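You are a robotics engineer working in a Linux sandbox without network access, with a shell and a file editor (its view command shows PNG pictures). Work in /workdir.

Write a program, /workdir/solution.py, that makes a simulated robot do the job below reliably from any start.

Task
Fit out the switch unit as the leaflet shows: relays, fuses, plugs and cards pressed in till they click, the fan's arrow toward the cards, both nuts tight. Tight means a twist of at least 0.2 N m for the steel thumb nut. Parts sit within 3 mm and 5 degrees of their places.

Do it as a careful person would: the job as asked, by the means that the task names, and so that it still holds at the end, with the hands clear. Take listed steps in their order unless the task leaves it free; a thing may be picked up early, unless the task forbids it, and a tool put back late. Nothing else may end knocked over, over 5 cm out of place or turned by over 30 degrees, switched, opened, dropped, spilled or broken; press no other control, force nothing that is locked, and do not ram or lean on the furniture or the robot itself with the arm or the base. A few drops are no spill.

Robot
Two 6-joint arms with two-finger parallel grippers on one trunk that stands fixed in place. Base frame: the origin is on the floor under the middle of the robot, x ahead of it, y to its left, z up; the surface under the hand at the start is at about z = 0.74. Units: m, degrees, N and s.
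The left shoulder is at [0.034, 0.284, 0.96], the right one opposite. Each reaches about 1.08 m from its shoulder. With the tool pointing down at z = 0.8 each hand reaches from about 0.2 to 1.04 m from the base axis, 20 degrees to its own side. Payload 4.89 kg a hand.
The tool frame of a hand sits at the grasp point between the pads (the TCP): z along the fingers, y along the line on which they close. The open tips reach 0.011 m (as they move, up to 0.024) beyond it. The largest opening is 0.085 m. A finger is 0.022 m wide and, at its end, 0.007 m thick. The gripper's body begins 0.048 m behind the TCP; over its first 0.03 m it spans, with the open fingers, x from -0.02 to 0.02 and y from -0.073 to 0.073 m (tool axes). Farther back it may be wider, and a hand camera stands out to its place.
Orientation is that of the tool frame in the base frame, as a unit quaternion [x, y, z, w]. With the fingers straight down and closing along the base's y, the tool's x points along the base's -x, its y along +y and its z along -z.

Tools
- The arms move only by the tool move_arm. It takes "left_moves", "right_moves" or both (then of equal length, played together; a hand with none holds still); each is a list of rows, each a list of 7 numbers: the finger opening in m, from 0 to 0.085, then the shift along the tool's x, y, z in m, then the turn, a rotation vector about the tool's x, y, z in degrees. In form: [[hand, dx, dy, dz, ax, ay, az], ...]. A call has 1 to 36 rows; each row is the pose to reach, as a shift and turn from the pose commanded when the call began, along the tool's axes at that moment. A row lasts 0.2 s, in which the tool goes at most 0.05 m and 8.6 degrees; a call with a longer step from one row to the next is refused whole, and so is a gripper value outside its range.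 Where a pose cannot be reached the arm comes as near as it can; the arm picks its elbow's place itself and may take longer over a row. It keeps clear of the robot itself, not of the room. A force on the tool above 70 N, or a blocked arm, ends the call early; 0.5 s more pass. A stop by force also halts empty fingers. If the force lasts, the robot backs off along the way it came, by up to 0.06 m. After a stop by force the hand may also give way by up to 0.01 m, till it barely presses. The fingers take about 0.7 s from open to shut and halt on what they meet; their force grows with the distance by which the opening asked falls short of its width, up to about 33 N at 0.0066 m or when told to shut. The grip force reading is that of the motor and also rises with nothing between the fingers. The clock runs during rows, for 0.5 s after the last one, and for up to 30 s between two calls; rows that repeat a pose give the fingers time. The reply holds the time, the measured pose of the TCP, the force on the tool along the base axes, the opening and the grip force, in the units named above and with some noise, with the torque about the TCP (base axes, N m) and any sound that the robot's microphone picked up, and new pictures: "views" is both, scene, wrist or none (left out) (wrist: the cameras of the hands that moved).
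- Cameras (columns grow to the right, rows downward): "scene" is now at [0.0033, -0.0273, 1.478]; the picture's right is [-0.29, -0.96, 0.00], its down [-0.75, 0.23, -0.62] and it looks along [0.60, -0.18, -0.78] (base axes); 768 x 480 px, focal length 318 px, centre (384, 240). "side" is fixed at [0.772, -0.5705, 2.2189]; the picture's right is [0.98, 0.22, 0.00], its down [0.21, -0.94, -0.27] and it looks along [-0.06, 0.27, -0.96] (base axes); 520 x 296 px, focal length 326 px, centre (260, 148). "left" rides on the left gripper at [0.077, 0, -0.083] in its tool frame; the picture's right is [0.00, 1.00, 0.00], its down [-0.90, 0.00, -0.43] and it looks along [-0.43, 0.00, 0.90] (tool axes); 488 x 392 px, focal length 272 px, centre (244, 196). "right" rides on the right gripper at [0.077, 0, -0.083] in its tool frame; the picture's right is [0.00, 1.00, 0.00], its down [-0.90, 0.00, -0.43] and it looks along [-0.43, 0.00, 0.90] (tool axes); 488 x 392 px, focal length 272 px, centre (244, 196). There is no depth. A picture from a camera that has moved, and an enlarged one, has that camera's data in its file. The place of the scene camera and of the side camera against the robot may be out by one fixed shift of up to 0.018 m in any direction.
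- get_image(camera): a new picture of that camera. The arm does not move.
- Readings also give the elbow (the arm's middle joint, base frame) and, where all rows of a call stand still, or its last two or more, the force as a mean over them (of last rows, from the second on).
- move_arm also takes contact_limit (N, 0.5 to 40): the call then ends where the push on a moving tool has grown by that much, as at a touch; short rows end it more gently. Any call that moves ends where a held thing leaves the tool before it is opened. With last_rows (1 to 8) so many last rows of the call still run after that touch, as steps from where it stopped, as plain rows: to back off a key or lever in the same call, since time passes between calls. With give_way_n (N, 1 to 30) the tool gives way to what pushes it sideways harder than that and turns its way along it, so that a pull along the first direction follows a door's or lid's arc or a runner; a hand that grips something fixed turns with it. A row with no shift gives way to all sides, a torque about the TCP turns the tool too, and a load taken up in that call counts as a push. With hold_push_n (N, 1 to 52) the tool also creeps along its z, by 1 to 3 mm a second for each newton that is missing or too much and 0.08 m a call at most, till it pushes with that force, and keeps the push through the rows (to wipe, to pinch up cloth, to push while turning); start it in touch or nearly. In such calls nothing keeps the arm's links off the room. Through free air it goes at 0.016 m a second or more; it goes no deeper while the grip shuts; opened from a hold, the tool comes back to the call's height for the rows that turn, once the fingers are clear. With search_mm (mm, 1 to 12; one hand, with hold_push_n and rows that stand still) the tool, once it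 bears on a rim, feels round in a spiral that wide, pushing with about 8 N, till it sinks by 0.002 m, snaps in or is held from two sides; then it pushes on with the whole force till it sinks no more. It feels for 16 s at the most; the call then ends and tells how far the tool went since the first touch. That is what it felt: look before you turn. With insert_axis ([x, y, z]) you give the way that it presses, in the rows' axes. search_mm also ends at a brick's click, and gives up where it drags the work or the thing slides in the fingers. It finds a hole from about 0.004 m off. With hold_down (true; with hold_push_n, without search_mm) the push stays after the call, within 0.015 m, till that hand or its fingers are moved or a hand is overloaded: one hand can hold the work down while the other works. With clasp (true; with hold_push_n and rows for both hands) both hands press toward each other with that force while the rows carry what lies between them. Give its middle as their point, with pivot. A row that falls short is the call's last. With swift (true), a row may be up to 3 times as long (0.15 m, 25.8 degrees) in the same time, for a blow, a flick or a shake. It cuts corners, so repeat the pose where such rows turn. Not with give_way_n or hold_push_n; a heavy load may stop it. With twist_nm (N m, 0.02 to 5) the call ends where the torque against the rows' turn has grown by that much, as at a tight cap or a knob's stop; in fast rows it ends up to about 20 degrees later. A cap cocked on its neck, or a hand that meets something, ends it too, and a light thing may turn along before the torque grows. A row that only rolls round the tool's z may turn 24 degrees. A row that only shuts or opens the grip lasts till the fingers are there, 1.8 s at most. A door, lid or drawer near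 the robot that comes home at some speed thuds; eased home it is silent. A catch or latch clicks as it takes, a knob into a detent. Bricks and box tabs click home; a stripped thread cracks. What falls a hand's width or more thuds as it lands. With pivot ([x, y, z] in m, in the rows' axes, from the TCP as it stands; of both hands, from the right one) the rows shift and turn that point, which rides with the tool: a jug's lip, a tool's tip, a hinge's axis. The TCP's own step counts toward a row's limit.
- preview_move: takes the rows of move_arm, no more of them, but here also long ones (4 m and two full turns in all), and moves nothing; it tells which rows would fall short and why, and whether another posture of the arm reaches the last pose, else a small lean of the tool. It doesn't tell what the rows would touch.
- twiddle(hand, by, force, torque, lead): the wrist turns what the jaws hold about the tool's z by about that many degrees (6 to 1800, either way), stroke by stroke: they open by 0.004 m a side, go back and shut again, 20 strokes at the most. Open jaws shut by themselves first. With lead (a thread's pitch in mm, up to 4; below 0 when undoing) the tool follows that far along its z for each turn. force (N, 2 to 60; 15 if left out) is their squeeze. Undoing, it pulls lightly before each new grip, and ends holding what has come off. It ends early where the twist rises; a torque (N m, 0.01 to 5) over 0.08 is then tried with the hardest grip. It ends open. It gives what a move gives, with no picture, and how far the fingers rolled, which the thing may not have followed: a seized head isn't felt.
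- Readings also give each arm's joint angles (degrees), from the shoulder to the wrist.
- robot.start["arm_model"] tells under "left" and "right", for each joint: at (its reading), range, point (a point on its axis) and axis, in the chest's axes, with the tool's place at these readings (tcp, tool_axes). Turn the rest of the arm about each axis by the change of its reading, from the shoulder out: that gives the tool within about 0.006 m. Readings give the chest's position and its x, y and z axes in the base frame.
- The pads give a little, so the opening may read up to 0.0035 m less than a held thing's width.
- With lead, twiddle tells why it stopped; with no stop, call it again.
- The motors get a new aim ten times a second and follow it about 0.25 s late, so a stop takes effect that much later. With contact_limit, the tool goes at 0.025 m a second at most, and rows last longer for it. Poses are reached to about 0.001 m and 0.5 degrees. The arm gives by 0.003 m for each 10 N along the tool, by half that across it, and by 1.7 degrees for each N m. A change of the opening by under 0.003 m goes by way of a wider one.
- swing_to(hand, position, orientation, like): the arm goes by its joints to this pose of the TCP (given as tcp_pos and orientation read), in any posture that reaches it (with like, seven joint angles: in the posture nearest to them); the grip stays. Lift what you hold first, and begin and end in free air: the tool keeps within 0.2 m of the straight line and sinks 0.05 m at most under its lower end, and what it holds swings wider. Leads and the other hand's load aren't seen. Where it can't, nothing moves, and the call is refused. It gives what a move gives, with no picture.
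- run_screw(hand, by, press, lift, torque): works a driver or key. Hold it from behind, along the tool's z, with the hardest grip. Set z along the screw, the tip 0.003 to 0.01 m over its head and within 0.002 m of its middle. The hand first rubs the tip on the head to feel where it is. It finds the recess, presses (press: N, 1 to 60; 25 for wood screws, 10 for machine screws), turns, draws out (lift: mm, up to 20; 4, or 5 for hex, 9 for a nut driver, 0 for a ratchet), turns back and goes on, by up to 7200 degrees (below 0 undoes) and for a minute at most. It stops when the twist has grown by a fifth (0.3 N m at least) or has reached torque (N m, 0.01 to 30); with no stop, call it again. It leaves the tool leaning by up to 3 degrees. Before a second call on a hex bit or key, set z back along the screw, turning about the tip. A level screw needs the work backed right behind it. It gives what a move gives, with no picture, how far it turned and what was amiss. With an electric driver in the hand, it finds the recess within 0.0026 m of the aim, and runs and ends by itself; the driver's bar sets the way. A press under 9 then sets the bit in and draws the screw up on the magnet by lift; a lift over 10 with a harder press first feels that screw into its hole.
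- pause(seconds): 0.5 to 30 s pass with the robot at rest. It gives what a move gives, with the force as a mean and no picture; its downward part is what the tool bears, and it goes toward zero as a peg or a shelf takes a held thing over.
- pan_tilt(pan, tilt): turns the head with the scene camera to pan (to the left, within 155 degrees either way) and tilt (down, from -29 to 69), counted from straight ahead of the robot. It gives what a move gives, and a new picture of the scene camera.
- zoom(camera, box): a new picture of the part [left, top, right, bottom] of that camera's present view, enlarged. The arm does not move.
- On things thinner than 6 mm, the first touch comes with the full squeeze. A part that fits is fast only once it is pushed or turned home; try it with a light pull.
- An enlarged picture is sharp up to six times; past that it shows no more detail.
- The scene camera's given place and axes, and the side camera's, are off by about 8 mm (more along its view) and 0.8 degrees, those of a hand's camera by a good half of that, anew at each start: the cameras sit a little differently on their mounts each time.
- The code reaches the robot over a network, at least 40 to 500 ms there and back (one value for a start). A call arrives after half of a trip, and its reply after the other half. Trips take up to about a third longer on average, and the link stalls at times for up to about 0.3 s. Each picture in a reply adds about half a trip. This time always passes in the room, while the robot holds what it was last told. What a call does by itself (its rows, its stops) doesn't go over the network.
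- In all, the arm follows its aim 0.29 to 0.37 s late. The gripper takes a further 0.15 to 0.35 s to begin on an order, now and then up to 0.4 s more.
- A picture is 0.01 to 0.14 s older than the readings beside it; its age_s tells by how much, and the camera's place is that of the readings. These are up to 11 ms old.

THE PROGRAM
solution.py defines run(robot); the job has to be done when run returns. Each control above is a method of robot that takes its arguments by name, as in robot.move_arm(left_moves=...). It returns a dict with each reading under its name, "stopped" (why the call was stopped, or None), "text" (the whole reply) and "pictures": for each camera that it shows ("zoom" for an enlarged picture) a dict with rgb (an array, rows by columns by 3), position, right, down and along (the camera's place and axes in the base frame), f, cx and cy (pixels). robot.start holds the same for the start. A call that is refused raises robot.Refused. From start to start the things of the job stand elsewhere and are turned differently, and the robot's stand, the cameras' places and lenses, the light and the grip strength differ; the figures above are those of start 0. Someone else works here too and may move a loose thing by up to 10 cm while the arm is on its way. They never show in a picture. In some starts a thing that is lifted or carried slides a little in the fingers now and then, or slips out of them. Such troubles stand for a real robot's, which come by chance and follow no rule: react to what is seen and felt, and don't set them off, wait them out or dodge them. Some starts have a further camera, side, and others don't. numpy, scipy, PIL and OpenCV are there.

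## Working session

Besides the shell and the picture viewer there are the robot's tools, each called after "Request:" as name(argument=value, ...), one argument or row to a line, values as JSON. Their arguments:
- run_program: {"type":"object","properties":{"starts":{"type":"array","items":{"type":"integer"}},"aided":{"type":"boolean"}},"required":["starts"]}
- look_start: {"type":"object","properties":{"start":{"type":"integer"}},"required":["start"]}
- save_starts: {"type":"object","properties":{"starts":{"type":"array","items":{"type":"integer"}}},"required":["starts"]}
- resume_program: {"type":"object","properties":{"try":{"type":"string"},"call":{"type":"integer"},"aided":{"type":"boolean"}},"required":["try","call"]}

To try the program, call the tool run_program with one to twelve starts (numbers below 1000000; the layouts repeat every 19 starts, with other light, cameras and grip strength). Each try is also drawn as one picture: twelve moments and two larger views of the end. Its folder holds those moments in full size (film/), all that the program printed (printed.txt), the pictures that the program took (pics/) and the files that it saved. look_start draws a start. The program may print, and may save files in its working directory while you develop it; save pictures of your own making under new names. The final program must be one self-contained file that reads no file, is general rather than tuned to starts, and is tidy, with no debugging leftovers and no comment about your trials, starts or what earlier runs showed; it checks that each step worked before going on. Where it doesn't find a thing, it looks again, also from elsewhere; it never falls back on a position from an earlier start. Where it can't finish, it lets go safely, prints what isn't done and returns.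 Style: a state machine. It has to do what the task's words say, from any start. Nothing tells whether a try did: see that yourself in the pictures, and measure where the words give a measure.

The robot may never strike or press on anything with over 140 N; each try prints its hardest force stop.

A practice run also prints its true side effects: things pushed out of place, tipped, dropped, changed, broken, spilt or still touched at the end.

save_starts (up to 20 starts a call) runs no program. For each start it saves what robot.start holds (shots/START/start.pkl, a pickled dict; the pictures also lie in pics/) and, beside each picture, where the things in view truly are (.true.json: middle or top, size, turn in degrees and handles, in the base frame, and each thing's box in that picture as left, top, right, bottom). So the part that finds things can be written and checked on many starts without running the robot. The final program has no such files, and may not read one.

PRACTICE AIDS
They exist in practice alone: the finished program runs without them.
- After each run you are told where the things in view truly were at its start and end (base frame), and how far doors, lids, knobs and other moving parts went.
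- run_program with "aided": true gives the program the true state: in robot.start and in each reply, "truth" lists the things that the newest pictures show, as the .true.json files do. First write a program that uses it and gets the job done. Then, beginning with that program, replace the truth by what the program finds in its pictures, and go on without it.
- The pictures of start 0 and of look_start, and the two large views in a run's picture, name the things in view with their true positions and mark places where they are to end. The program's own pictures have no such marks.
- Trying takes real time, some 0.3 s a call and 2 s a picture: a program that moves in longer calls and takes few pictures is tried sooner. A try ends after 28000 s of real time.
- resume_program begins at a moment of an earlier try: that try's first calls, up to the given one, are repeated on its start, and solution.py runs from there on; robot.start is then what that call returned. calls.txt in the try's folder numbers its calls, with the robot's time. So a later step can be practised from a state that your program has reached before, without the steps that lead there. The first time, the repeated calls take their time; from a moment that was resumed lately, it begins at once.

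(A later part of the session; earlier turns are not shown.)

```bash
cd /workdir && cat src/d_arm.py src/e_world.py src/f_pilot.py
```

```text
# ---------------------------------------------------------------- the arms

CAMERA_PLACE = np.array([0.077, 0, -0.083])
CAMERA_MOUNT = pose(CAMERA_PLACE) @ turn(Y, -25.5) @ turn(Z, 90)
DOWN = turn(Y, 180)
WIDE = 0.085
WRIST_RADIUS = 0.06


class Setback(Exception):
    """A step didn't turn out as it should."""


def tip_reach(opening):
    """How far the fingertips stand beyond the TCP."""
    link = 0.05715
    return 0.024 - link + np.sqrt(link ** 2 - (opening / 2 - 0.0062) ** 2)


@functools.lru_cache(maxsize=None)
def gripper_shape(opening_mm, margin):
    half, tip, m = opening_mm / 2, tip_reach(opening_mm * MM) / MM, margin
    boxes = [(20 + m, 30 + m, (-62, -45 + m)), (20 + m, 45 + m, (-100, -62 + m)), (38 + m, 38 + m, (-200, -100 + m)),
             ((-56 - m, -30), 19 + m, (-118, -79 + m)), ((63 - m, 99 + m), 16 + m, (-113 - m, -80 + m)),
             ((38, 63), 8 + m, (-125 - m, -100 + m))]
    for s in (-1, 1):
        boxes += [(11, (s * half, s * (half + 7)), (tip - 7, tip)),
                  (11, (s * half, s * (half + 13.5)), (tip - 38, tip - 7)),
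                  (15, (s * half, s * (half + 20)), (tip - 44, tip - 38)),
                  (19, (s * min(half, 20), s * (half + 31)), (tip - 62, tip - 44)),
                  (19 + m, (s * 20, s * (63 + 0.3 * half + m)), (tip - 108, tip - 62))]
    return Shape([("hand", *box) for box in boxes])


def gripper(opening, margin=3):
    """The hand at this opening, in the tool frame; all but the fingers are grown by a margin (mm)."""
    return gripper_shape(int(round(opening / MM)), margin)


class Arm:
    """One arm: its readings, its kinematics and its moves. Poses are those of the tool, in the base frame."""

    def __init__(self, rig, name):
        self.rig, self.name = rig, name
        self.side = 1 if name == "left" else -1
        self.opening = WIDE
        self.camera_error, self.gains = np.eye(4), 1.0
        model, lens = rig.reading["arm_model"][name], rig.reading["pictures"][name]
        self.lens = lens["f"], np.array([lens["cx"], lens["cy"]]), np.array(lens["rgb"].shape[1::-1])
        points = np.array(model["point"]) + rig.reading["chest position"]
        across = np.array(model["axis"][1])
        links = points[[3, 4]] - points[[1, 3]]
        self.base = points[0]
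        self.stretch = length(links - np.outer(links @ across, across)).sum()
        self.wrist = abs((points[6] - points[5]) @ model["axis"][5])
        self.offset = (points[6] - points[0]) @ across
        self.hand = (np.array(model["tcp"]) + rig.reading["chest position"] - points[5]) @ model["tool_axes"][2]

    # -- readings

    def read(self, key):
        return self.rig.reading[f"{self.name}_{key}"]

    @property
    def pose(self):
        return pose(self.read("tcp_pos"), Rotation.from_quat(self.read("orientation")).as_matrix())

    @property
    def width(self):
        return self.read("grip_width")

    # -- kinematics

    def frame(self, position, direction):
        """The wrist's middle, the arm plane's normal and the axis of the last joint but one."""
        middle = position - direction * self.hand
        out = middle - self.base
        angle = np.arctan2(out[..., 1], out[..., 0]) - np.arcsin(np.clip(self.offset / length(out[..., :2]), -1, 1))
        normal = np.stack([-np.sin(angle), np.cos(angle), 0 * angle], -1)
        return middle, normal, unit_vector(np.cross(direction, normal))

    def roll(self, T):
        """The last joint's angle; it falls as the tool turns about its z."""
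        axis = self.frame(T[..., :3, 3], T[..., :3, 2])[2]
        return np.degrees(np.arctan2(-(T[..., :3, 1] * axis).sum(-1), -(T[..., :3, 0] * axis).sum(-1)))

    def with_roll(self, position, direction, roll):
        axis = self.frame(position, direction)[2]
        return pose(position, np.stack([-axis, np.cross(axis, direction), direction], -1)) @ turn(Z, -roll)

    def reserve(self, T):
        """How much farther (m) the arm could stretch at this pose; below zero it can't take the pose."""
        middle, normal, axis = self.frame(T[..., :3, 3], T[..., :3, 2])
        stretch = length(middle - axis * self.wrist - normal * self.offset - self.base)
        to_other_arm = length(self.wrist_points(T)[..., :2] - (0.03, -0.35 * self.side)).min(-1)
        cramped = ((np.abs(self.roll(T)) > 168) | (np.abs((T[..., :3, 2] * normal).sum(-1)) > 0.9)
                   | (stretch < 0.25) | (to_other_arm < 0.37))
        return np.where(cramped, -1.0, self.stretch - 0.012 - stretch)

    def wrist_points(self, T):
        """Points along the middle of the wrist's links."""
        middle, normal, axis = self.frame(T[..., :3, 3], T[..., :3, 2])
        corner = middle - axis * self.wrist
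        return np.stack([middle + T[..., :3, 2] * 0.05, middle, corner, corner - normal * self.offset], -2)

    def effort(self, A, B):
        """About how many seconds the way from A to B takes."""
        distance, angle = gap_between(A, B)
        return np.maximum(distance / 0.22, np.maximum(angle, np.abs(self.roll(A) - self.roll(B))) / 60)

    def between(self, A, B, step=0.045, swing=8.3):
        """Poses from A to B in steps of so many m and degrees, on a way that keeps the last joint off its stops."""
        roll_a, roll_b = self.roll(A), self.roll(B)
        count = max(1, int(np.ceil(gap_between(A, B)[0] / step)))
        while True:
            share = np.linspace(0, 1, count + 1)[:, None]
            way = self.with_roll(A[:3, 3] + share * (B[:3, 3] - A[:3, 3]),
                                 unit_vector(A[:3, 2] + share * (B[:3, 2] - A[:3, 2])),
                                 roll_a + share[:, 0] * (roll_b - roll_a))
            widest = gap_between(way[:-1], way[1:])[1].max()
            if widest <= swing or count > 400:
                return list(way[1:])
            count = max(count + 1, int(count * widest / swing))

    # -- moves

    def play(self, way, opening=None, **options):
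        """Go through the poses, one per row, counted from the present pose."""
        if opening is not None:
            self.opening = float(np.clip(opening, 0, WIDE))
        origin = self.pose
        for first in range(0, len(way), 36):
            steps = inverse(origin) @ np.array(way[first:first + 36])
            rows = np.column_stack([np.full(len(steps), self.opening), steps[:, :3, 3], rotation_vector(steps)])
            reply = self.rig.call("move_arm", **{self.name + "_moves": rows.tolist()}, **options)
            origin = way[first + len(steps) - 1]
            if reply["stopped"]:
                break
        return reply

    def move(self, *targets, opening=None, step=0.045, swift=False, **options):
        """Go straight from target to target, with a short rest at each."""
        way = [self.pose]
        for target in targets:
            way += self.between(way[-1], target, step, 19 if swift else 8.3) + [target]
        return self.play(way[1:], opening, **options, **({"swift": True} if swift else {}))

    def settle(self, target, within=0.6 * MM, tries=2):
        """Take out what is left between the measured pose and the target."""
        for _ in range(tries):
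            distance, angle = gap_between(self.pose, target)
            if distance < within and angle < 0.4:
                return
            self.move(target)

    def feel(self, target, limit, step=0.005):
        """Go toward the target till the push has grown by `limit` N."""
        return self.play(self.between(self.pose, target, step), contact_limit=limit)

    def search(self, force, within_mm):
        """Feel round for the way in, and push straight down into it."""
        return self.play([self.pose] * 5, hold_push_n=force, search_mm=within_mm, insert_axis=(-self.pose[2, :3]).tolist())

    def spin(self, degrees, pivot, push):
        """Roll about the tool's z through a point of the tool frame, pushing lightly."""
        rows = [[self.opening, 0, 0, 0, 0, 0, angle] for angle in np.linspace(0, degrees, 11)[1:].tolist()]
        return self.rig.call("move_arm", **{self.name + "_moves": rows}, pivot=pivot.tolist(), hold_push_n=push)

    def set_fingers(self, opening):
        return self.play([self.pose] * 2, opening)

    # -- pictures

    def view(self, picture):
        """The picture as a view whose camera stands where the tool's reading puts it."""
        axes = np.stack([picture["right"], picture["down"], picture["along"]], 1)
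        position = self.pose[:3, 3] + axes @ CAMERA_MOUNT[:3, :3].T @ CAMERA_PLACE
        view = View({**picture, "position": position}, self.camera_error, self.gains)
        view.tool = view.stated @ inverse(CAMERA_MOUNT)
        view.hidden_by = [(gripper(self.width, 0), view.tool)]
        return view

    def picture(self, point=None, field=None):
        """The hand camera's whole view, or `field` metres of it around a point."""
        if point is None:
            return self.view(self.rig.call("get_image", camera=self.name)["pictures"][self.name])
        f, centre, size = self.lens
        local = apply(inverse(self.pose @ CAMERA_MOUNT @ self.camera_error), point)
        depth = max(local[2], 0.03)
        half = size / 2 * np.clip(field * f / depth / size[1], 1 / 6, 0.99)
        middle = np.clip(centre + f * local[:2] / depth, half, size - half)
        box = [*(middle - half).tolist(), *(middle + half).tolist()]
        return self.view(self.rig.call("zoom", camera=self.name, box=box)["pictures"]["zoom"])


class Rig:
    """The robot, with its latest readings."""

    def __init__(self, robot):
        self.robot, self.reading, self.clicks = robot, robot.start, 0
        self.left, self.right = self.arms = Arm(self, "left"), Arm(self, "right")

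    def call(self, control, **arguments):
        try:
            reply = getattr(self.robot, control)(**arguments)
        except self.robot.Refused as refusal:
            raise Setback(str(refusal)) from refusal
        self.clicks += any(sound in str(reply.get("heard")) for sound in ("snap", "click"))
        if "left_tcp_pos" in reply:
            self.reading = reply
        return reply


# ---------------------------------------------------------------- what is known of the bench

class Piece:
    """One part: its pose (None while it is missing or in a hand) and the place it has been fitted in."""

    def __init__(self, kind):
        self.kind, self.pose, self.merit, self.place, self.held = kind, None, 0.0, None, False
        self.last_seen = None

    @property
    def heart(self):
        return apply(self.pose, self.kind.heart)

    def lose(self, near):
        self.pose, self.merit, self.place, self.held, self.last_seen = None, 0.0, None, False, near

    @property
    def loose(self):
        return self.pose is not None and self.place is None

    @property
    def missing(self):
        return self.pose is None and not self.held


class World:
    def __init__(self, unit):
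        self.unit = unit
        self.leaflet = shift(0.09, 0.135)
        self.tray, self.rack = Piece(KIT_TRAY), Piece(RACK)
        self.parts = [Piece(step.kind) for step in LEAFLET_STEPS]
        self.pieces = [self.tray, self.rack, *self.parts]
        self.decoys = collections.defaultdict(list)

    @property
    def bench(self):
        return self.unit @ shift(z=-BOARD_HEIGHT)

    @property
    def level(self):
        return self.unit[2, 3] - BOARD_HEIGHT

    def on_bench(self, points):
        """Which points are over the bench and not under the leaflet."""
        x, y, _ = np.moveaxis(apply(inverse(self.bench), points), -1, 0)
        across, behind, _ = np.moveaxis(apply(inverse(self.bench @ self.leaflet), points), -1, 0)
        under = (np.abs(across) < LEAFLET.hi[0, 0]) & (behind > 0)
        return (x > BENCH_X[0]) & (x < BENCH_X[1]) & (y > BENCH_Y[0]) & (y < BENCH_Y[1]) & ~under

    def piece_of(self, kind):
        return next(piece for piece in self.pieces if piece.kind is kind)

    def things(self, without=None):
        """All that stands on the bench, each as (shape, pose)."""
        found = [(UNIT, self.unit), (LEAFLET, self.bench @ self.leaflet @ LEAFLET_LEAN)]
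        found += [(piece.kind.shape, piece.pose) for piece in self.pieces if piece is not without]
        return [(shape, T) for shape, T in found if T is not None]

    def obstacles(self, without=None, sunk=0.0):
        return Obstacles([(BENCH, shift(z=-sunk) @ self.bench), *self.things(without)])


# ---------------------------------------------------------------- moving about

TRAVEL_GAP = 0.02
CLUTTER_HEIGHT = 0.05
LOOKS = np.concatenate([turn(Z, side) @ turn(Y, tilt) @ turn(Z, np.arange(0, 360, 30.0)) @ DOWN
                        for tilt in (0, 14, 28, 40) for side in range(0, 360 if tilt else 1, 45)])


def room(arm, poses, obstacles, opening, enough, load=None):
    """The least gap that the hand, the wrist and a load, given as (shape, pose in the hand), leave at each pose."""
    gaps = np.minimum(obstacles.clearance(gripper(opening), poses, enough),
                      obstacles.distances(arm.wrist_points(poses)).min((-1, -2)) - WRIST_RADIUS)
    return gaps if load is None else np.minimum(gaps, obstacles.clearance(load[0], poses @ load[1], enough))


class Pilot:
    """Takes one hand at a time about the bench, clear of what is known; the other waits aside."""

    def __init__(self, rig, world):
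        self.rig, self.world, self.active = rig, world, None

    @staticmethod
    def parking(arm):
        return arm.with_roll(np.array([0.36, 0.62 * arm.side, 1.12]), -Z, 0.0)

    def park(self):
        if self.active is not None:
            self.travel(self.active, self.parking(self.active), WIDE)
            self.active = None

    def route(self, arm, target, opening, load):
        """Corners of the lowest way up, across and down to the target that keeps clear of everything."""
        start = arm.pose
        ends = np.array([start, target])
        layers = self.world.obstacles(), Obstacles([(BENCH, shift(z=CLUTTER_HEIGHT) @ self.world.bench)])

        def gaps(poses):
            return np.array([room(arm, poses, obstacles, opening, TRAVEL_GAP, load) for obstacles in layers])

        tight = gaps(ends).T[..., None] - 1.5 * MM

        def raised(T, height):
            T = shift(z=height - T[2, 3]) @ T
            while arm.reserve(T) < 0.005 and length(T[:2, 3] - arm.base[:2]) > 0.5:
                T = arm.with_roll(T[:3, 3] + 0.01 * unit_vector((arm.base - T[:3, 3]) * (1, 1, 0)), T[:3, 2], arm.roll(T))
            return T

        best, best_gap = None, -np.inf
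        for height in np.arange(ends[:, 2, 3].min(), 1.25, 0.03):
            corners = [raised(T, height) for T in ends if height > T[2, 3] + 0.01] + [target]
            way = np.array([T for A, B in zip([start] + corners, corners) for T in arm.between(A, B, 0.015, 6)])
            wanted = np.full(len(way), TRAVEL_GAP - 1.5 * MM)
            for end, gap in zip(ends, tight):
                away = length(way[:, :2, 3] - end[:2, 3]) + 0.1 * np.radians(gap_between(way, end)[1])
                wanted = np.minimum(wanted, gap + 0.4 * away)
            gap = min((gaps(way) - wanted).min(), arm.reserve(way).clip(-0.022).min() + 0.011)
            if gap >= 0:
                return corners
            if gap > best_gap:
                best, best_gap = corners, gap
        if best_gap < -0.012:
            raise Setback("no free way for the hand")
        return best

    def travel(self, arm, target, opening=None, load=None):
        if arm is not self.active:
            self.park()
            self.active = arm
        widest = arm.width if load else max(arm.width, opening or 0)
        reply = arm.move(*self.route(arm, target, widest, load), opening=opening, swift=load is None)
        if reply["stopped"]:
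            raise Setback(reply["stopped"])
        if length(arm.read("force")) > 10:
            raise Setback("the hand has met something")
        if gap_between(arm.pose, target)[0] > 0.025:
            raise Setback("the arm fell short")

    def look(self, point, distance, wish=None, arms=None, without=None):
        """Bring a hand camera to face the point from above; wish(arm, tools, cameras) adds to each pose's cost."""
        cameras = LOOKS @ CAMERA_MOUNT
        cameras = np.concatenate([pose(point - cameras[:, :3, 2] * distance * far, cameras[:, :3, :3])
                                  for far in (1, 1.3, 1.7)])
        tools = cameras @ inverse(CAMERA_MOUNT)
        hidden = first_hits(point, cameras[:, :3, 3] - point, self.world.things(without))[0] < 1
        basic = 3 * (length(cameras[:, :3, 3] - point) / distance - 1) + (lean(cameras) / 22) ** 2 + 6 * hidden
        choices = []
        for arm in arms or self.rig.arms:
            usable = np.flatnonzero((arm.reserve(tools) > 0.01) & (lean(cameras) < 55)
                                    & (tools[:, 2, 3] > self.world.level + 0.13))
            cost = basic + arm.effort(arm.pose, tools) + 2 * (arm is not self.active)
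            cost = cost + (wish(arm, tools, cameras) if wish else 0)
            usable = usable[np.argsort(cost[usable])][:120]
            usable = usable[room(arm, tools[usable], self.world.obstacles(), WIDE, 0.03) >= 0.025] if len(usable) else []
            choices += [(cost[i], arm, tools[i]) for i in usable[:1]]
        if not choices:
            raise Setback("no place to look from")
        _, arm, tool = min(choices, key=lambda choice: choice[0])
        self.travel(arm, tool, WIDE)
        return arm
```

```bash
cd /workdir && cat src/i_scout.py src/j_planner.py
```

```text
# ---------------------------------------------------------------- looking at the bench

class Scout:
    """Looks over the bench with the hand cameras and keeps the world up to date."""

    def __init__(self, pilot):
        self.pilot, self.world = pilot, pilot.world

    def sweep(self, distance, views=(), near=None, radius=np.inf):
        """Yield views till they and the given ones show each bit of the bench, within a radius of a point, twice."""
        world = self.world
        cells = plan_grid(world.bench @ shift(z=0.012), (BENCH_X[0], 0.62), BENCH_Y, 0.03).reshape(-1, 3)
        cells = cells[world.on_bench(cells)]
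        if near is not None:
            cells = cells[length(cells - near) < radius]
        cells[Obstacles([(UNIT, world.unit)]).distances(cells).min(1) == 0, 2] += BOARD_HEIGHT
        need = np.where(apply(inverse(world.bench), cells)[:, 0] < 0.5, 2.0, 1.0)
        close = length(cells[:, None] - cells) < 0.4 * distance

        def covered(view):
            return (view.inside(view.project(cells), 15) & view.unhidden(cells, world.things())
                    & (length(cells - view.pose[:3, 3]) < 1.55 * distance))

        def loss(arm, tools, cameras):
            local = apply(inverse(cameras), cells[need > 0])
            across, down = np.moveaxis(local[..., :2] / local[..., 2:], -1, 0)
            seen = (np.abs(across) < 0.8) & (down > -0.65) & (down < 0.15) & (length(local) < 1.55 * distance)
            gain = seen @ need[need > 0]
            return -6 * gain / max(gain.max(), 1)

        need = (need - sum(covered(view) for view in views)).clip(0)
        while (close @ need).max() > 0.25 * close.sum(1).max():
            wanted = close @ need
            here = self.pilot.active.pose[:3, 3] if self.pilot.active else cells.mean(0)
            target = np.argmax((wanted > 0.25 * close.sum(1).max()) * (wanted / wanted.max() - 3 * length(cells - here) + 9))
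            try:
                view = self.pilot.look(cells[target], distance, loss).picture()
            except Setback:
                need[close[target]] = 0
                continue
            need = (need - np.maximum(covered(view), 0.5 * close[target])).clip(0)
            yield view

    def close_up(self, piece, wish=None, unlike=()):
        """An enlarged, slanting view of a piece, from another side than the views that it is to be unlike."""
        point, radius = apply(piece.pose, piece.kind.shape.middle), piece.kind.shape.radius
        ways = [unit_vector(view.pose[:3, 3] - point) for view in unlike]

        def cost(arm, tools, cameras):
            apart = sum(ramp(angle_of(-cameras[:, :3, 2] @ way), 40, 15) for way in ways)
            return 8 * apart + 2 * ramp(lean(cameras), 22, 0) + (wish(arm, tools, cameras) if wish else 0)

        return self.pilot.look(point, 0.14 + radius, cost, without=piece).picture(point, 2.4 * radius + 0.03)

    def refresh(self, distance, near=None, radius=np.inf):
        """Look the bench over again, or a part of it, and take in what has changed."""
        views = list(self.sweep(distance, near=near, radius=radius))
        forget_absent(self.world, views)
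        discover(self.world, views)

    def inspect(self, piece):
        """Settle from two close-ups what lies where the piece was seen, and just how. Returns them if it is the piece."""
        world, kind, point = self.world, piece.kind, piece.heart
        views = [self.close_up(piece)]
        views.append(self.close_up(piece, unlike=views))
        match = identify(world, kind.colour, point, views, piece)
        if kind is FILTER and piece.pose[2, 2] > 0.99:
            match = max(match, sharpen(Match(FILTER, piece.pose, 1.0, 0.6), views, world, piece), key=merit)
        log("inspect", piece, match)
        if not merit(match):
            world.decoys[kind.colour].append(point)
            piece.lose(point)
            return None
        owner = piece if match.kind is kind else min(
            (other for other in world.pieces if other.kind is match.kind and other.place is None), key=lambda p: p.merit)
        piece.pose, piece.merit, piece.last_seen = owner.pose, 0.0, point
        owner.pose, owner.merit = match.pose, 1.0
        return views if owner is piece else None

    def standing(self, piece):
        """How far a fitted piece stands above its seat; None if it isn't in its place."""
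        shape, things = piece.kind.shape, self.world.things(piece)
        views = [self.pilot.active.picture(apply(piece.pose, shape.middle), 2.2 * shape.radius + 0.02)]
        while True:
            T, quality = max((fit_pose(shape, views, shift(z=up * MM) @ piece.pose, (0.4, 0.4, 2, 1.5, 1.5, 1.5),
                                       (3 * MM, 1.5 * MM, MM), things) for up in (0, 3, 7)), key=lambda result: result[1])
            offset = apply(T, shape.middle) - apply(piece.pose, shape.middle)
            there = quality > 0.25 and length(offset[:2]) < 2 * MM and gap_between(T, piece.pose)[1] < 4
            log("standing", piece, offset, T, quality, views)
            if there and abs(offset[2]) < HOME or len(views) == 3:
                return offset[2] if there else None
            views.append(self.close_up(piece, unlike=views))


# ---------------------------------------------------------------- choosing a grip

STEEPEST = 61
HOVER = 0.05
REGRIP_COST = 2.0

# Ways to hold a kind: the tool's poses in the part's frame, the widths between the pads, how poor each hold is.
Grips = collections.namedtuple("Grips", "poses widths flaws")
# What to do with a piece: the tool's pose as it grips, the piece's pose in the hand then, the widths of
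# piece and opening, and how it is to rest on the bench afterwards (None: it goes to its place).
Plan = collections.namedtuple("Plan", "cost piece arm tool held width opening rest", defaults=[None] * 6)


@functools.lru_cache(maxsize=None)
def grips_of(kind):
    rows = []
    for axis, lo, hi in kind.faces:
        width, middle, sides = (hi - lo)[axis], (lo + hi) / 2, np.delete(hi - lo, axis)
        face = np.insert(plan_grid(np.eye(4), (-0.475, 0.5), (-0.475, 0.5), 0.05).reshape(-1, 3)[:, :2] * sides, axis, 0, 1)
        across = pose(middle, np.roll(np.eye(3), axis - 1, 0))
        for frame in across @ turn(Y, np.arange(0, 360, 15.0)):
            x, _, z = (face @ frame[:3, :3]).T
            depths = z.max() + 2 * MM - np.cumsum(np.linspace(1, 4, 14)) * max(0.7 * MM, np.ptp(z) / 45)
            for aside, depth in itertools.product(np.array([0, -4, 4, -8, 8, -11, 11]) * MM, depths):
                covered = (np.abs(x - aside) < 0.011) & (z < depth) & (z > depth - 0.034)
                area = covered.mean() * sides.prod() / MM ** 2
                if area > 20:
                    off = face[covered].mean(0) * (1, 1, 0.25)
                    flaw = 60 / area + length(off) / 0.005 + abs(aside) / 0.03
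                    tool = frame @ shift(aside, 0, depth - tip_reach(width))
                    rows += [(T, width, flaw) for T in (tool, tool @ turn(Z, 180))]
    grips = Grips(*map(np.array, zip(*rows)))
    keep = grips.flaws < 3.5
    for width in np.unique(grips.widths):
        some = grips.widths == width
        keep[some] &= Obstacles([(kind.shape, np.eye(4))]).clearance(gripper(width + 4 * MM), grips.poses[some], 0.002) > MM
    return Grips(*(column[keep] for column in grips))


def steady_rests(kind, level):
    return (shift(z=level) @ kind.rests[:kind.steady, None] @ kind.twins[:4]).reshape(-1, 4, 4)


def way_out(tools):
    """The steepest direction in which open fingers leave what they held."""
    closing = tools[..., :3, 1]
    return unit_vector(Z - closing * closing[..., 2:])


def headroom(tools, width):
    """The height of the hand's lowest point."""
    corners = gripper(width).points
    return (tools[..., 2, :3] @ corners.T).min(-1) + tools[..., 2, 3]


def tight_cost(gap):
    """The cost of passing something at this gap."""
    return np.where(gap > 0.3 * MM, 5 * ramp(gap, 6 * MM, 0) ** 2, np.inf)


class Planner:
    """Finds the hand and the grip that take a piece to its place, or to a better rest on the bench."""

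    def __init__(self, pilot):
        self.pilot, self.world, self.arms = pilot, pilot.world, pilot.rig.arms
        self.failures = []

    def open_costs(self, grips, T):
        """Per grip: its cost for a part at this pose, with nothing near but the bench."""
        tools = T @ grips.poses
        low = np.zeros(len(tools))
        for width in np.unique(grips.widths):
            low[grips.widths == width] = headroom(tools[grips.widths == width], width) - self.world.level
        usable = (lean(tools) < STEEPEST) & (low > 1.2 * MM) & (np.abs(tools[:, 2, 1]) < 0.8)
        return np.where(usable, (lean(tools) / 50) ** 2 + ramp(low, 3 * MM, MM) + 3 * np.abs(tools[:, 2, 1]), np.inf)

    def costs_at(self, grips, T, costs, obstacles, plays):
        """Add what is near and each arm's reach to the costs; also gives the best of the plays (m) for each grip."""
        tools = T @ grips.poses
        reach = np.array([self.reach_costs(arm, tools, obstacles, np.isfinite(costs)) for arm in self.arms])
        crowding = np.full((len(plays), len(tools)), np.inf)
        for width, (row, play) in itertools.product(np.unique(grips.widths), enumerate(plays)):
            some = np.flatnonzero(np.isfinite(reach).any(0) & (grips.widths == width) & (width + play < WIDE))
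            gaps = np.full(len(some), 6 * MM)
            for opening, away in ((width, 0), (width + play, 0), (width + play, 0.015), (width + play, 0.04)):
                poses = pose(way_out(tools[some]) * away) @ tools[some]
                gaps = np.minimum(gaps, obstacles.clearance(gripper(opening), poses, 6 * MM))
                some, gaps = some[gaps > 0], gaps[gaps > 0]
            crowding[row, some] = tight_cost(gaps) + 0.5 * (max(plays) - play) / np.ptp(plays)
        return costs + reach + crowding.min(0), np.array(plays)[crowding.argmin(0)]

    def reach_costs(self, arm, tools, obstacles, wanted):
        costs, tools = np.full(len(tools), np.inf), tools[wanted]
        reserve = np.minimum(arm.reserve(tools), arm.reserve(shift(z=0.08) @ tools))
        wrist = obstacles.distances(arm.wrist_points(tools)).min((-1, -2), initial=1) - WRIST_RADIUS
        cost = 2 * ramp(reserve, 0.05, 0) + (arm.roll(tools) / 200) ** 2 + 0.5 * ramp(tools[:, 1, 3] * arm.side, 0, -0.3)
        for other, failed in self.failures:
            distance, angle = gap_between(tools, failed)
            cost = cost + 1.5 * (other is arm) * (distance < 0.06) * ramp(angle, 50, 10)
        costs[wanted] = np.where((reserve > 0) & (wrist > 0.004), cost, np.inf)
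        return costs

    def seat_costs(self, place, grips):
        """Per twin pose, arm and grip: the cost of fitting the part. Also the plays that let it go."""
        rows = []
        for seat in self.world.unit @ place.seat @ place.kind.twins[:4]:
            leans = lean(seat @ grips.poses)
            limit = STEEPEST if place.clicks else 31 if place.kind is not NUT else 8
            costs = np.where(leans < limit, (leans / 28) ** 2, np.inf)
            rows.append(self.costs_at(grips, seat, costs, self.world.obstacles(), (3 * MM, 7 * MM)))
        return np.array([row[0] for row in rows]), np.array([row[1] for row in rows])

    def rest_costs(self, kind, seating):
        """Per steady rest and grip: the cost of putting the part down so, and of all that then follows."""
        grips = grips_of(kind)
        rests = steady_rests(kind, self.world.level)
        lying = np.array([self.open_costs(grips, T) for T in rests])
        onward = np.full(lying.shape, np.inf)
        for _ in range(3):
            rest_of_way = (grips.flaws + lying + np.minimum(seating, onward.min(0))).min(1)
            onward = lying + REGRIP_COST + rest_of_way[:, None]
        return rests, onward

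    def plan(self, piece, place=None):
        """The cheapest way to get the piece to its place or, without one, out of the way.

        In a tight spot the fingers may come at it askew, and turn it as they close.
        """
        grips, obstacles = grips_of(piece.kind), self.world.obstacles(piece, 5 * MM)
        seating = self.seat_costs(place, grips)[0].min(0) if place else np.zeros((2, 1))
        rests, onward = self.rest_costs(piece.kind, seating.min(0))
        best, heart = Plan(np.inf, piece), piece.heart
        for skew in (0, 15, -15, 30, -30, 42, -42):
            if skew and (best.cost < onward.min() + 3 + abs(skew) / 10 or piece.kind in (NUT, BAR)):
                break
            T = pose(heart) @ turn(Z, skew) @ pose(-heart) @ piece.pose
            after = np.minimum(seating + (0 if place and not skew else np.inf), onward.min(0))
            costs = grips.flaws + self.open_costs(grips, T) + np.where(np.isfinite(after).any(0), 0, np.inf)
            swept = 0.022 * np.sin(np.radians(abs(skew))) + 0.028 * (np.cos(np.radians(skew)) - 1)
            costs, plays = self.costs_at(grips, T, costs, obstacles, swept + np.array([5, 9, 16]) * MM)
            costs = costs + after + abs(skew) / 12 + [[0.2 * (arm is not self.pilot.active)] for arm in self.arms]
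            side, i = np.unravel_index(costs.argmin(), costs.shape)
            if costs[side, i] < best.cost:
                rest = None if after[side, i] < onward[:, i].min() else rests[onward[:, i].argmin()]
                best = Plan(costs[side, i], piece, self.arms[side], T @ grips.poses[i], inverse(grips.poses[i]),
                            grips.widths[i], grips.widths[i] + plays[i], rest)
        return best

    def plan_among(self, piece, place):
        """The plan for the piece or, if that is much easier, for a neighbour that is in its way."""
        best = self.plan(piece, place)
        cost = best.cost
        for other in [other for other in self.world.parts if other.loose and other is not piece]:
            gap = Obstacles([(other.kind.shape, other.pose)]).distances(piece.heart).min()
            if cost > 11 and gap < piece.kind.shape.radius + 0.03:
                kept, other.pose = other.pose, None
                freed = self.plan(piece, place).cost
                other.pose = kept
                aside = self.plan(other) if freed < cost - 2 else Plan(np.inf, other)
                if freed + aside.cost / 3 < cost:
                    best, cost = aside, freed + aside.cost / 3
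        return best

    def fitting(self, plan, place, held):
        """The part's pose in its place that suits the hand best, and the opening that lets it go there."""
        costs, plays = self.seat_costs(place, Grips(inverse(held)[None], np.array([plan.width]), np.zeros(1)))
        costs = costs[:, self.arms.index(plan.arm), 0]
        if not np.isfinite(costs).any():
            return None, None
        return self.world.unit @ place.seat @ place.kind.twins[costs.argmin()], plan.width + plays[costs.argmin(), 0]

    def free_spot(self, plan, rest, held, place):
        """Where on the bench to put the part down, with room all round and in reach of both hands."""
        world, kind, arm = self.world, plan.piece.kind, plan.arm
        obstacles, wanted = world.obstacles(sunk=0.5), np.array([0.48, 0.3 * world.unit[1, 3], world.level])
        points = plan_grid(world.bench, (-0.4, 0.45), (-0.34, -0.1), 0.03).reshape(-1, 3)
        free = obstacles.distances(points).min(1) - kind.shape.radius
        costs = 6 * ramp(free, 0.09, 0.01) + length(points - wanted) / 0.15
        points, costs = points[np.argsort(costs)[:12]], np.sort(costs)[:12]
        spots = (pose(points * (1, 1, 0))[:, None] @ turn(Z, np.arange(0, 360, 30.0)) @ rest).reshape(-1, 4, 4)
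        tools = spots @ inverse(held)
        costs = np.repeat(costs, 12) + arm.effort(arm.pose, tools) / 10
        costs = self.costs_at(Grips(tools, np.full(len(tools), plan.width), None), np.eye(4), costs, obstacles, (0.01, 0.016))[0]
        costs = costs[self.arms.index(arm)] + tight_cost(obstacles.clearance(kind.shape, spots, 6 * MM))
        if place is not None:
            grips = grips_of(kind)
            seating = self.seat_costs(place, grips)[0].min(0)
            then = grips.flaws + self.open_costs(grips, rest) + seating
            for side, i in [np.unravel_index(then.argmin(), then.shape)] * int(np.isfinite(then).any()):
                tools = spots @ grips.poses[i]
                costs += np.minimum(self.reach_costs(self.arms[side], tools, obstacles, np.isfinite(costs))
                                    + tight_cost(obstacles.clearance(gripper(0.05), tools, 0.02) - 0.014), 6)
        if not np.isfinite(costs).any():
            raise Setback("no free spot on the bench")
        return spots[costs.argmin()]

    def pressing(self, piece):
        """The hand, and its pose, whose shut fingertips rest best on top of a fitted part."""
        starts = np.array([(0, 0, 0.2), (0, 4 * MM, 0.2)])
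        tops = starts - [Z * piece.kind.shape.cast(start, -Z[None])[0] for start in starts]
        turns = np.concatenate([turn(Z, np.arange(0, 360, 90.0)) @ turn(axis, tilt) @ DOWN
                                for axis, tilt in ((X, 0), (X, 15), (X, -15), (Y, 15), (Y, -15))])
        poses = (pose(tops)[:, None] @ turns @ shift(z=-tip_reach(0))).reshape(-1, 4, 4)
        costs = self.costs_at(Grips(poses, np.zeros(len(poses)), None), shift(z=4 * MM) @ piece.pose,
                              lean(poses) / 10, self.world.obstacles(), (0, MM))[0]
        costs = costs + [[arm is not self.pilot.active] for arm in self.arms]
        if not np.isfinite(costs).any():
            raise Setback("no way to press the part")
        side, i = np.unravel_index(costs.argmin(), costs.shape)
        return self.arms[side], piece.pose @ poses[i]
```

```bash
cd /workdir && cat runs/013_start11/log.txt | cut -c1-220
```

```text
[22] SURVEY None None t=41.6 cpu=12 mem=146
[56] unit [655.0 -0.8 769.9] -90.03 missing []
[56] INSPECT relay K1 orange relay t=79.9 cpu=39 mem=288
[60]     found orange [-449.4 -74.2  28.4] orange relay p0.95 q0.56
[60]   seen orange relay p0.95 q0.56 off 0 at [-449.0 -74.6  28.4] E[-0.4 0.2 0.0] tilt 0/0 yaw -115/-116
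[60]   plan orange relay 0.5 left lean 0 w 21+16 skew 0 
[62]   hover q0.79 p0.88 d[0.2 0.1 0.0]
[66]   gripped w 21.6 F[1.1, -0.2, 0.7] held-plan [-0.0 0.0 -0.6]
[68]   measure same q0.63 [-0.8 -0.1 -0.1][-0.0 0.5 -0.1] slid q0.61 [-0.8 -0.1 -0.1][ 0.0 0.5 -0.1] prior E[-0.3 -0.2 1.0] tilt 0/0 yaw -116/-116
[70]   measure same q0.62 [0.0 0.0 0.1][-0.0 0.1 0.0] slid q0.60 [-0.1 0.0 0.4][-0.0 0.4 0.0] prior E[-0.7 -0.6 1.0] tilt 0/0 yaw -90/-90
[74]   lined up [ 0.3 -0.3 14.6][ 0.3 0.0 -0.2] F[0.0, 0.0, -0.2] w 21.6 t=131.0
[75]   lowered [0.6 0.3 5.3][ 0.4 0.0 -0.2] F[0.1, -0.4, -1.3] w 21.6 t=132.8
[76]   ! move_arm heard: snap
[76]   searched [0.5 0.4 0.0][ 0.2 -0.7 -0.4] F[0.4, -0.3, -0.2] w 21.6 t=142.2
[77]   pressed [ 0.5 0.3 -0.1][-0.0 -0.6 -0.2] F[-0.4, 0.1, 1.0] w 21.6 t=145.1
[80]   standing n1 [ 0.1 -0.3 0.5] a0.6 q0.75 E[-0.1 0.3 -1.0] tilt 0/1 yaw -90/-90
[80] INSPECT relay K2 blue relay t=148.2 cpu=41 mem=414
[84]   seen blue relay p0.94 q0.55 off 0 at [-265.0 -187.5  28.4] E[-0.4 0.2 0.0] tilt 0/0 yaw -163/-163
[84]   plan blue relay 0.5 left lean 0 w 28+16 skew 0 
[86]   hover q0.73 p0.91 d[ 0.3 0.1 -0.0]
[90]   gripped w 27.9 F[-0.1, -0.9, -0.3] held-plan [-0.0 0.0 -0.3]
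[92]   measure same q0.57 [-1.0 -0.2 0.3][-0.2 -0.4 0.1] slid q0.59 [-2.6 0.0 2.6][-0.1 2.4 0.1] prior E[ 0.5 -0.2 0.5] tilt 0/0 yaw -163/-164
[94]   measure same q0.52 [-0.3 -0.0 0.3][-0.1 0.4 0.1] slid q0.51 [-1.0 0.1 1.2][-0.1 1.8 0.2] prior E[-0.7 -0.1 1.3] tilt 0/0 yaw -90/-90
[98]   lined up [ 0.5 -0.3 13.8][ 0.2 -0.3 -0.4] F[0.2, -0.7, -0.1] w 27.9 t=174.2
[99]   lowered [0.5 0.2 7.6][-0.1 -0.2 -0.2] F[1.2, -0.6, -0.8] w 27.9 t=175.7
[100]   ! move_arm heard: snap
[100]   searched [-0.2 0.4 -0.8][ 0.3 -0.2 0.3] F[0.7, 0.7, 0.7] w 27.9 t=183.9
[101]   pressed [-0.1 0.4 -0.9][ 0.1 -0.4 0.3] F[-5.2, 2.4, 20.8] w 27.9 t=186.2
[104]   standing n1 [-0.1 -0.2 -0.3] a0.7 q0.70 E[-0.1 0.3 -1.0] tilt 0/0 yaw -90/-90
[104] INSPECT relay K3 orange relay t=189.8 cpu=44 mem=414
[108]   seen orange relay p0.96 q0.60 off 0 at [-240.3 193.9  28.4] E[-0.0 0.3 0.0] tilt 0/0 yaw -143/-143
[108]   plan orange relay 0.6 left lean 0 w 28+16 skew 0 
[110]   hover q0.78 p0.94 d[ 0.2 -0.0 0.0]
[114]   gripped w 28.1 F[0.2, 0.2, 0.2] held-plan [-0.3 -0.0 -0.5]
[116]   measure same q0.56 [-0.5 -0.2 0.6][-0.2 0.1 0.1] slid q0.58 [-1.4 -0.1 1.8][-0.2 1.6 0.1] prior E[-0.2 0.4 0.1] tilt 0/0 yaw -142/-143
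[118]   measure same q0.51 [-0.2 -0.1 0.2][-0.0 0.1 0.0] slid q0.49 [-0.5 -0.0 0.6][-0.0 0.3 -0.0] prior E[-0.2 -0.2 0.9] tilt 0/0 yaw -90/-90
[119]   lined up [-0.3 0.6 13.9][0.3 0.2 0.1] F[0.4, 0.3, -0.2] w 28.1 t=212.7
[120]   lowered [-0.1 0.3 5.4][0.2 0.1 0.2] F[0.0, -0.6, -1.5] w 28.1 t=214.4
[121]   ! move_arm heard: snap
[121]   searched [-0.0 0.8 0.4][ 2.3 -0.3 -0.1] F[0.2, -0.5, 1.5] w 28.1 t=223.7
[122]   pressed [0.1 0.8 0.3][ 2.1 -0.3 -0.1] F[1.0, -0.8, 1.1] w 28.1 t=226.4
[125]   standing n1 [-0.6 -0.1 0.7] a2.3 q0.71 E[ 0.9 0.3 -1.0] tilt 0/2 yaw -90/-90
[125] INSPECT relay K4 blue relay t=229.5 cpu=46 mem=414
[129]   seen blue relay p0.96 q0.70 off 0 at [-207.8 -209.1  28.4] E[-0.1 0.0 0.0] tilt 0/0 yaw -57/-56
[129]   plan blue relay 0.4 left lean 0 w 28+16 skew 0 
[131]   hover q0.70 p0.89 d[-0.0 -0.5 -0.0]
[135]   gripped w 28.1 F[0.0, 0.1, 0.2] held-plan [ 0.5 0.0 -0.8]
[137]   measure same q0.57 [-0.8 -0.3 0.4][-0.1 0.3 -0.0] slid q0.58 [-1.4 -0.2 1.3][-0.2 1.1 -0.0] prior E[-0.2 -0.1 0.8] tilt 0/0 yaw -56/-56
[139]   measure same q0.64 [-0.1 -0.0 0.1][-0.0 0.5 0.1] slid q0.63 [-0.3 0.0 0.5][-0.1 1.0 0.1] prior E[-0.3 0.1 0.9] tilt 0/0 yaw -90/-90
[141]   lined up [-0.1 0.2 13.8][ 0.1 0.0 -0.0] F[-0.8, -0.6, -0.5] w 28.1 t=252.6
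[142]   lowered [ 0.0 -0.0 7.9][ 0.1 0.0 -0.0] F[0.1, 0.0, -0.6] w 28.1 t=253.9
[143]   ! move_arm heard: snap
[143]   searched [0.5 0.2 0.3][ 2.6 0.1 -0.0] F[-1.0, -0.2, 0.9] w 28.1 t=262.6
[144]   pressed [0.5 0.2 0.2][ 2.6 0.2 -0.0] F[-3.3, 2.9, 21.9] w 28.1 t=265.1
[147]   standing n1 [-0.5 -0.2 0.3] a2.6 q0.49 E[ 0.9 0.2 -1.0] tilt 0/2 yaw -90/-90
[147] INSPECT fuse F1 orange fuse t=268.6 cpu=48 mem=414
[151]   seen orange fuse p0.94 q0.63 off 0 at [ -23.6 -169.1  4.2] E[ 0.3 0.5 -0.5] tilt 88/88 yaw -140/40
[151]   plan orange fuse 9.5 left lean 2 w 29+16 skew 0 REGRIP
[153]   hover q0.72 p0.95 d[ 0.1 -0.1 0.0]
[157]   gripped w 28.7 F[-0.5, 0.6, 0.8] held-plan [ 0.3 0.0 -0.7]
[159]   measure same q0.59 [-0.0 0.3 -0.0][-0.2 1.0 0.1] slid q0.56 [ 0.3 0.4 -0.6][-0.3 1.9 0.2] prior E[-0.7 -0.5 0.8] tilt 88/89 yaw -146/77
[163] INSPECT fuse F1 orange fuse t=296.0 cpu=52 mem=414
[167]   seen orange fuse p0.97 q0.54 off 0 at [ 20.3 -330.6  4.2] E[-0.6 0.2 -0.5] tilt 88/88 yaw 179/-1
[167]   plan orange fuse 6.6 right lean 43 w 29+16 skew 0 
[170]   hover q0.70 p0.97 d[-0.0 0.0 0.0]
[174]   gripped w 28.8 F[-0.9, -0.3, 0.1] held-plan [ 0.1 -0.0 0.4]
[176]   measure same q0.67 [0.3 0.4 0.1][-0.1 0.5 0.1] slid q0.65 [-0.3 0.3 1.0][-0.1 0.1 0.1] prior E[-0.9 -0.7 0.3] tilt 88/89 yaw 176/5
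[178]   measure same q0.55 [ 0.0 0.1 -0.1][-0.0 1.3 0.1] slid q0.53 [ 0.4 0.1 -0.6][-0.1 2.2 0.2] prior E[-0.5 -0.4 1.3] tilt 0/1 yaw -90/90
[182]   lined up [-0.2 0.6 17.1][ 0.3 -0.3 -0.2] F[-0.2, 0.2, -0.1] w 28.8 t=327.6
[183]   lowered [-0.3 0.4 7.9][ 0.4 -0.1 -0.1] F[-0.9, 1.1, -2.0] w 28.8 t=329.3
[184]   ! move_arm heard: snap
[184]   searched [-2.3 0.2 0.4][ 0.5 4.2 -0.1] F[-0.6, 0.5, 1.0] w 28.8 t=338.5
[185]   pressed [-2.5 0.3 0.4][0.4 4.9 0.2] F[-3.8, 1.5, 2.2] w 28.8 t=341.4
[188]   standing n1 [ 0.3 -0.2 0.7] a1.4 q0.71 E[-0.1 0.1 -0.4] tilt 0/1 yaw -90/90
[188] INSPECT fuse F2 red fuse t=344.7 cpu=54 mem=414
[192]   seen red fuse p0.88 q0.58 off 14 at [-195.2  18.1  7.9] E[0.2 0.4 0.5] tilt 90/88 yaw -155/-149
[192]   plan red fuse 13.3 left lean 14 w 29+21 skew 15 REGRIP
[195]   hover q0.63 p0.80 d[-0.1 0.0 0.0]
[199]   gripped w 28.3 F[-0.2, -0.6, 0.0] held-plan [ 0.0 0.0 -0.2]
[201]   measure same q0.52 [ 0.9 -0.0 0.2][-0.1 2.3 -0.5] slid q0.53 [ 1.4 -0.0 -0.0][ 0.0 5.9 -0.8] prior E[-2.2 0.6 -0.8] tilt 89/83 yaw -166/-136
[205] INSPECT fuse F2 red fuse t=382.7 cpu=58 mem=414
[209]   seen red fuse p0.96 q0.61 off 0 at [ 14.0 -349.0  4.2] E[-0.5 0.4 -0.5] tilt 88/88 yaw -30/150
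[209]   plan red fuse 6.4 left lean 43 w 29+16 skew 0 
[211]   hover q0.67 p0.84 d[ 1.0 -0.7 0.0]
[214]   gripped w 28.6 F[0.0, 0.2, 0.4] held-plan [-0.4 0.0 0.2]
[216]   measure same q0.60 [-1.7 -0.1 -0.2][ 0.0 -2.5 0.0] slid q0.67 [0.5 0.2 7.0][ 0.0 18.6 0.1] prior E[ 1.3 -0.1 0.7] tilt 88/89 yaw -31/147
[218]   measure same q0.52 [-0.1 -0.1 0.1][-0.0 -0.6 0.0] slid q0.64 [0.4 0.2 5.1][ 0.0 11.1 0.0] prior E[-0.9 -0.1 0.3] tilt 0/2 yaw -90/90
[222]   lined up [-1.0 0.3 16.7][-0.2 0.5 0.1] F[-0.4, 0.4, 0.1] w 28.6 t=409.2
[223]   lowered [-0.9 0.4 8.0][-0.2 0.5 0.1] F[0.4, -1.4, 1.6] w 28.6 t=411.1
[224]   ! move_arm heard: snap
[224]   searched [-5.7 -0.2 -3.4][-0.2 6.4 0.3] F[1.1, -0.5, 1.4] w 28.6 t=423.6
[225]   pressed [-5.9 -0.2 -3.3][-0.3 7.0 0.3] F[-1.6, -0.1, 17.6] w 28.6 t=425.5
[228]   standing n1 [-0.0 -0.6 1.7] a1.9 q0.73 E[-0.1 0.1 -0.4] tilt 0/0 yaw -90/90
[230]   standing n2 [-0.1 -0.5 0.8] a2.0 q0.65 E[-0.1 0.1 -0.4] tilt 0/0 yaw -90/90
[230] INSPECT fuse F3 yellow fuse t=431.4 cpu=60 mem=414
[234]   seen yellow fuse p0.95 q0.69 off 0 at [-329.2 183.8  4.2] E[-0.3 0.4 -0.5] tilt 88/88 yaw 67/-112
[234]   plan yellow fuse 7.2 left lean 43 w 29+16 skew 0 
[236]   hover q0.53 p0.81 d[0.4 1.0 0.0]
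[240]   gripped w 28.7 F[0.4, -0.2, -0.6] held-plan [0.4 0.0 0.3]
[242]   measure same q0.61 [-1.4 0.0 -0.2][ 0.0 -2.8 -0.0] slid q0.66 [1.2 0.3 6.7][ 0.1 18.8 -0.1] prior E[0.1 0.4 0.6] tilt 88/89 yaw 59/-119
[244]   measure same q0.59 [-0.0 0.0 0.1][-0.0 -0.7 0.0] slid q0.68 [0.2 0.3 5.9][ 0.1 12.2 -0.0] prior E[-0.9 -0.6 0.1] tilt 0/2 yaw -90/90
[248]   lined up [-0.7 0.2 16.8][0.0 0.2 0.1] F[0.0, -0.7, 0.0] w 28.7 t=462.4
[249]   lowered [0.1 0.1 4.3][-0.0 -0.2 -0.0] F[0.1, -0.9, -4.8] w 28.7 t=464.4
[250]   ! move_arm heard: snap
[250]   searched [-0.2 0.2 -0.3][-0.0 2.6 0.2] F[-0.2, -0.3, 2.1] w 28.7 t=467.2
[251]   pressed [-0.3 0.2 -0.3][0.1 3.7 0.1] F[-1.3, 2.0, 22.6] w 28.7 t=469.8
[254]   standing n1 [ 0.3 -0.5 1.0] a0.8 q0.77 E[-0.2 0.1 -0.4] tilt 0/0 yaw -90/90
[254] INSPECT fuse F4 blue fuse t=473.7 cpu=63 mem=414
[258]   seen blue fuse p0.71 q0.56 off 0 at [-200.1 -63.6  4.2] E[ 0.1 0.4 -0.5] tilt 88/88 yaw 162/-18
[258]   plan blue fuse 9.8 left lean 2 w 33+16 skew 0 REGRIP
[260]   hover q0.61 p0.95 d[0.2 0.6 0.0]
[264]   gripped w 32.9 F[0.5, 0.4, 0.5] held-plan [ 0.0 0.0 -0.0]
[266]   measure same q0.67 [-0.5 0.4 -0.3][-0.1 0.2 0.0] slid q0.65 [ 0.1 0.4 -1.1][-0.1 0.8 -0.0] prior E[-0.0 -0.6 0.5] tilt 88/88 yaw 162/-25
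[270] INSPECT fuse F4 blue fuse t=504.8 cpu=67 mem=414
[274]   seen blue fuse p0.95 q0.55 off 0 at [ 29.2 -335.2  4.2] E[-0.2 -0.4 -0.5] tilt 88/88 yaw 120/-60
[274]   plan blue fuse 5.6 right lean 58 w 29+16 skew 0 
[277]   hover q0.64 p0.88 d[-0.4 0.4 0.0]
[280]   gripped w 28.8 F[-0.2, -0.4, -0.4] held-plan [ 0.5 -0.0 0.8]
[282]   measure same q0.60 [ 0.6 -0.1 -0.2][0.1 1.5 0.0] slid q0.59 [ 1.3 -0.0 -1.1][0.1 1.5 0.0] prior E[-1.0 0.7 1.0] tilt 88/89 yaw 124/-69
[284]   measure same q0.54 [ 0.1 0.2 -0.1][ 0.1 -0.5 -0.1] slid q0.53 [ 0.4 0.2 -0.6][ 0.2 -0.8 -0.2] prior E[ 0.2 0.1 -0.1] tilt 1/1 yaw -90/90
[286]   lined up [ 0.3 -0.1 17.1][ 0.0 -0.1 0.1] F[0.3, -0.1, 0.2] w 28.8 t=534.3
[287]   lowered [0.2 0.4 5.2][ 0.1 -0.0 0.2] F[0.6, 0.7, -3.2] w 28.8 t=536.3
[288]   ! move_arm heard: snap
[288]   searched [-2.6 0.4 0.4][-1.4 3.4 -0.8] F[-0.2, -0.2, 0.8] w 28.8 t=547.6
[289]   pressed [-2.6 0.3 0.3][-1.3 3.9 -0.5] F[-3.5, 1.1, 1.6] w 28.8 t=550.2
[292]   standing n1 [ 0.7 -0.4 1.5] a1.6 q0.71 E[-1.2 0.1 -1.4] tilt 0/2 yaw -90/90
[294]   standing n2 [ 0.6 -0.1 1.2] a2.0 q0.72 E[-1.2 0.1 -1.4] tilt 0/2 yaw -90/90
[294] INSPECT plug X1 long plug t=555.5 cpu=69 mem=414
[299]   seen long plug p0.67 q0.47 off 0 at [-156.4 223.6  11.3] E[0.6 0.5 0.0] tilt 0/0 yaw 52/52
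[299]   plan long plug 3.5 left lean 15 w 46+16 skew 0 
[299] SETBACK no free way for the hand
[299] Traceback (most recent call last):
  File "solution.py", line 1860, in run
    state = state()
  File "solution.py", line 1933, in grip
    self.hold.take(self.views)
    ~~~~~~~~~~~~~~^^^^^^^^^^^^
  File "solution.py", line 1707, in take
    self.pilot.travel(arm, pose(way_out(tool) * HOVER) @ tool, self.plan.opening)
    ~~~~~~~~~~~~~~~~~^^^^^^^^^^^^^^^^^^^^^^^^^^^^^^^^^^^^^^^^^^^^^^^^^^^^^^^^^^^^
  File "solution.py", line 980, in travel
    reply = arm.move(*self.route(arm, target, widest, load), opening=opening, swift=load is None)
                      ~~~~~~~~~~^^^^^^^^^^^^^^^^^^^^^^^^^^^
  File "solution.py", line 972, in route
    raise Setback("no free way for the hand")
<run_path>.Setback: no free way for the hand

During handling of the above exception, another exception occurred:

Traceback (most recent call last):
  File "solution.py", line 2106, in run
    try: _job_run(_Rec(robot))
         ~~~~~~~~^^^^^^^^^^^^^
  File "solution.py", line 2031, in run
    Job(robot).run()
    ~~~~~~~~~~~~~~^^
  File "solution.py", line 1864, in run
    self.setbacks[self.place] += 1
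    ~~~~~~~~~~~~~^^^^^^^^^^^^
TypeError: unhashable type: 'numpy.ndarray'

[299] END t=567.0 cpu=71 mem=414
```

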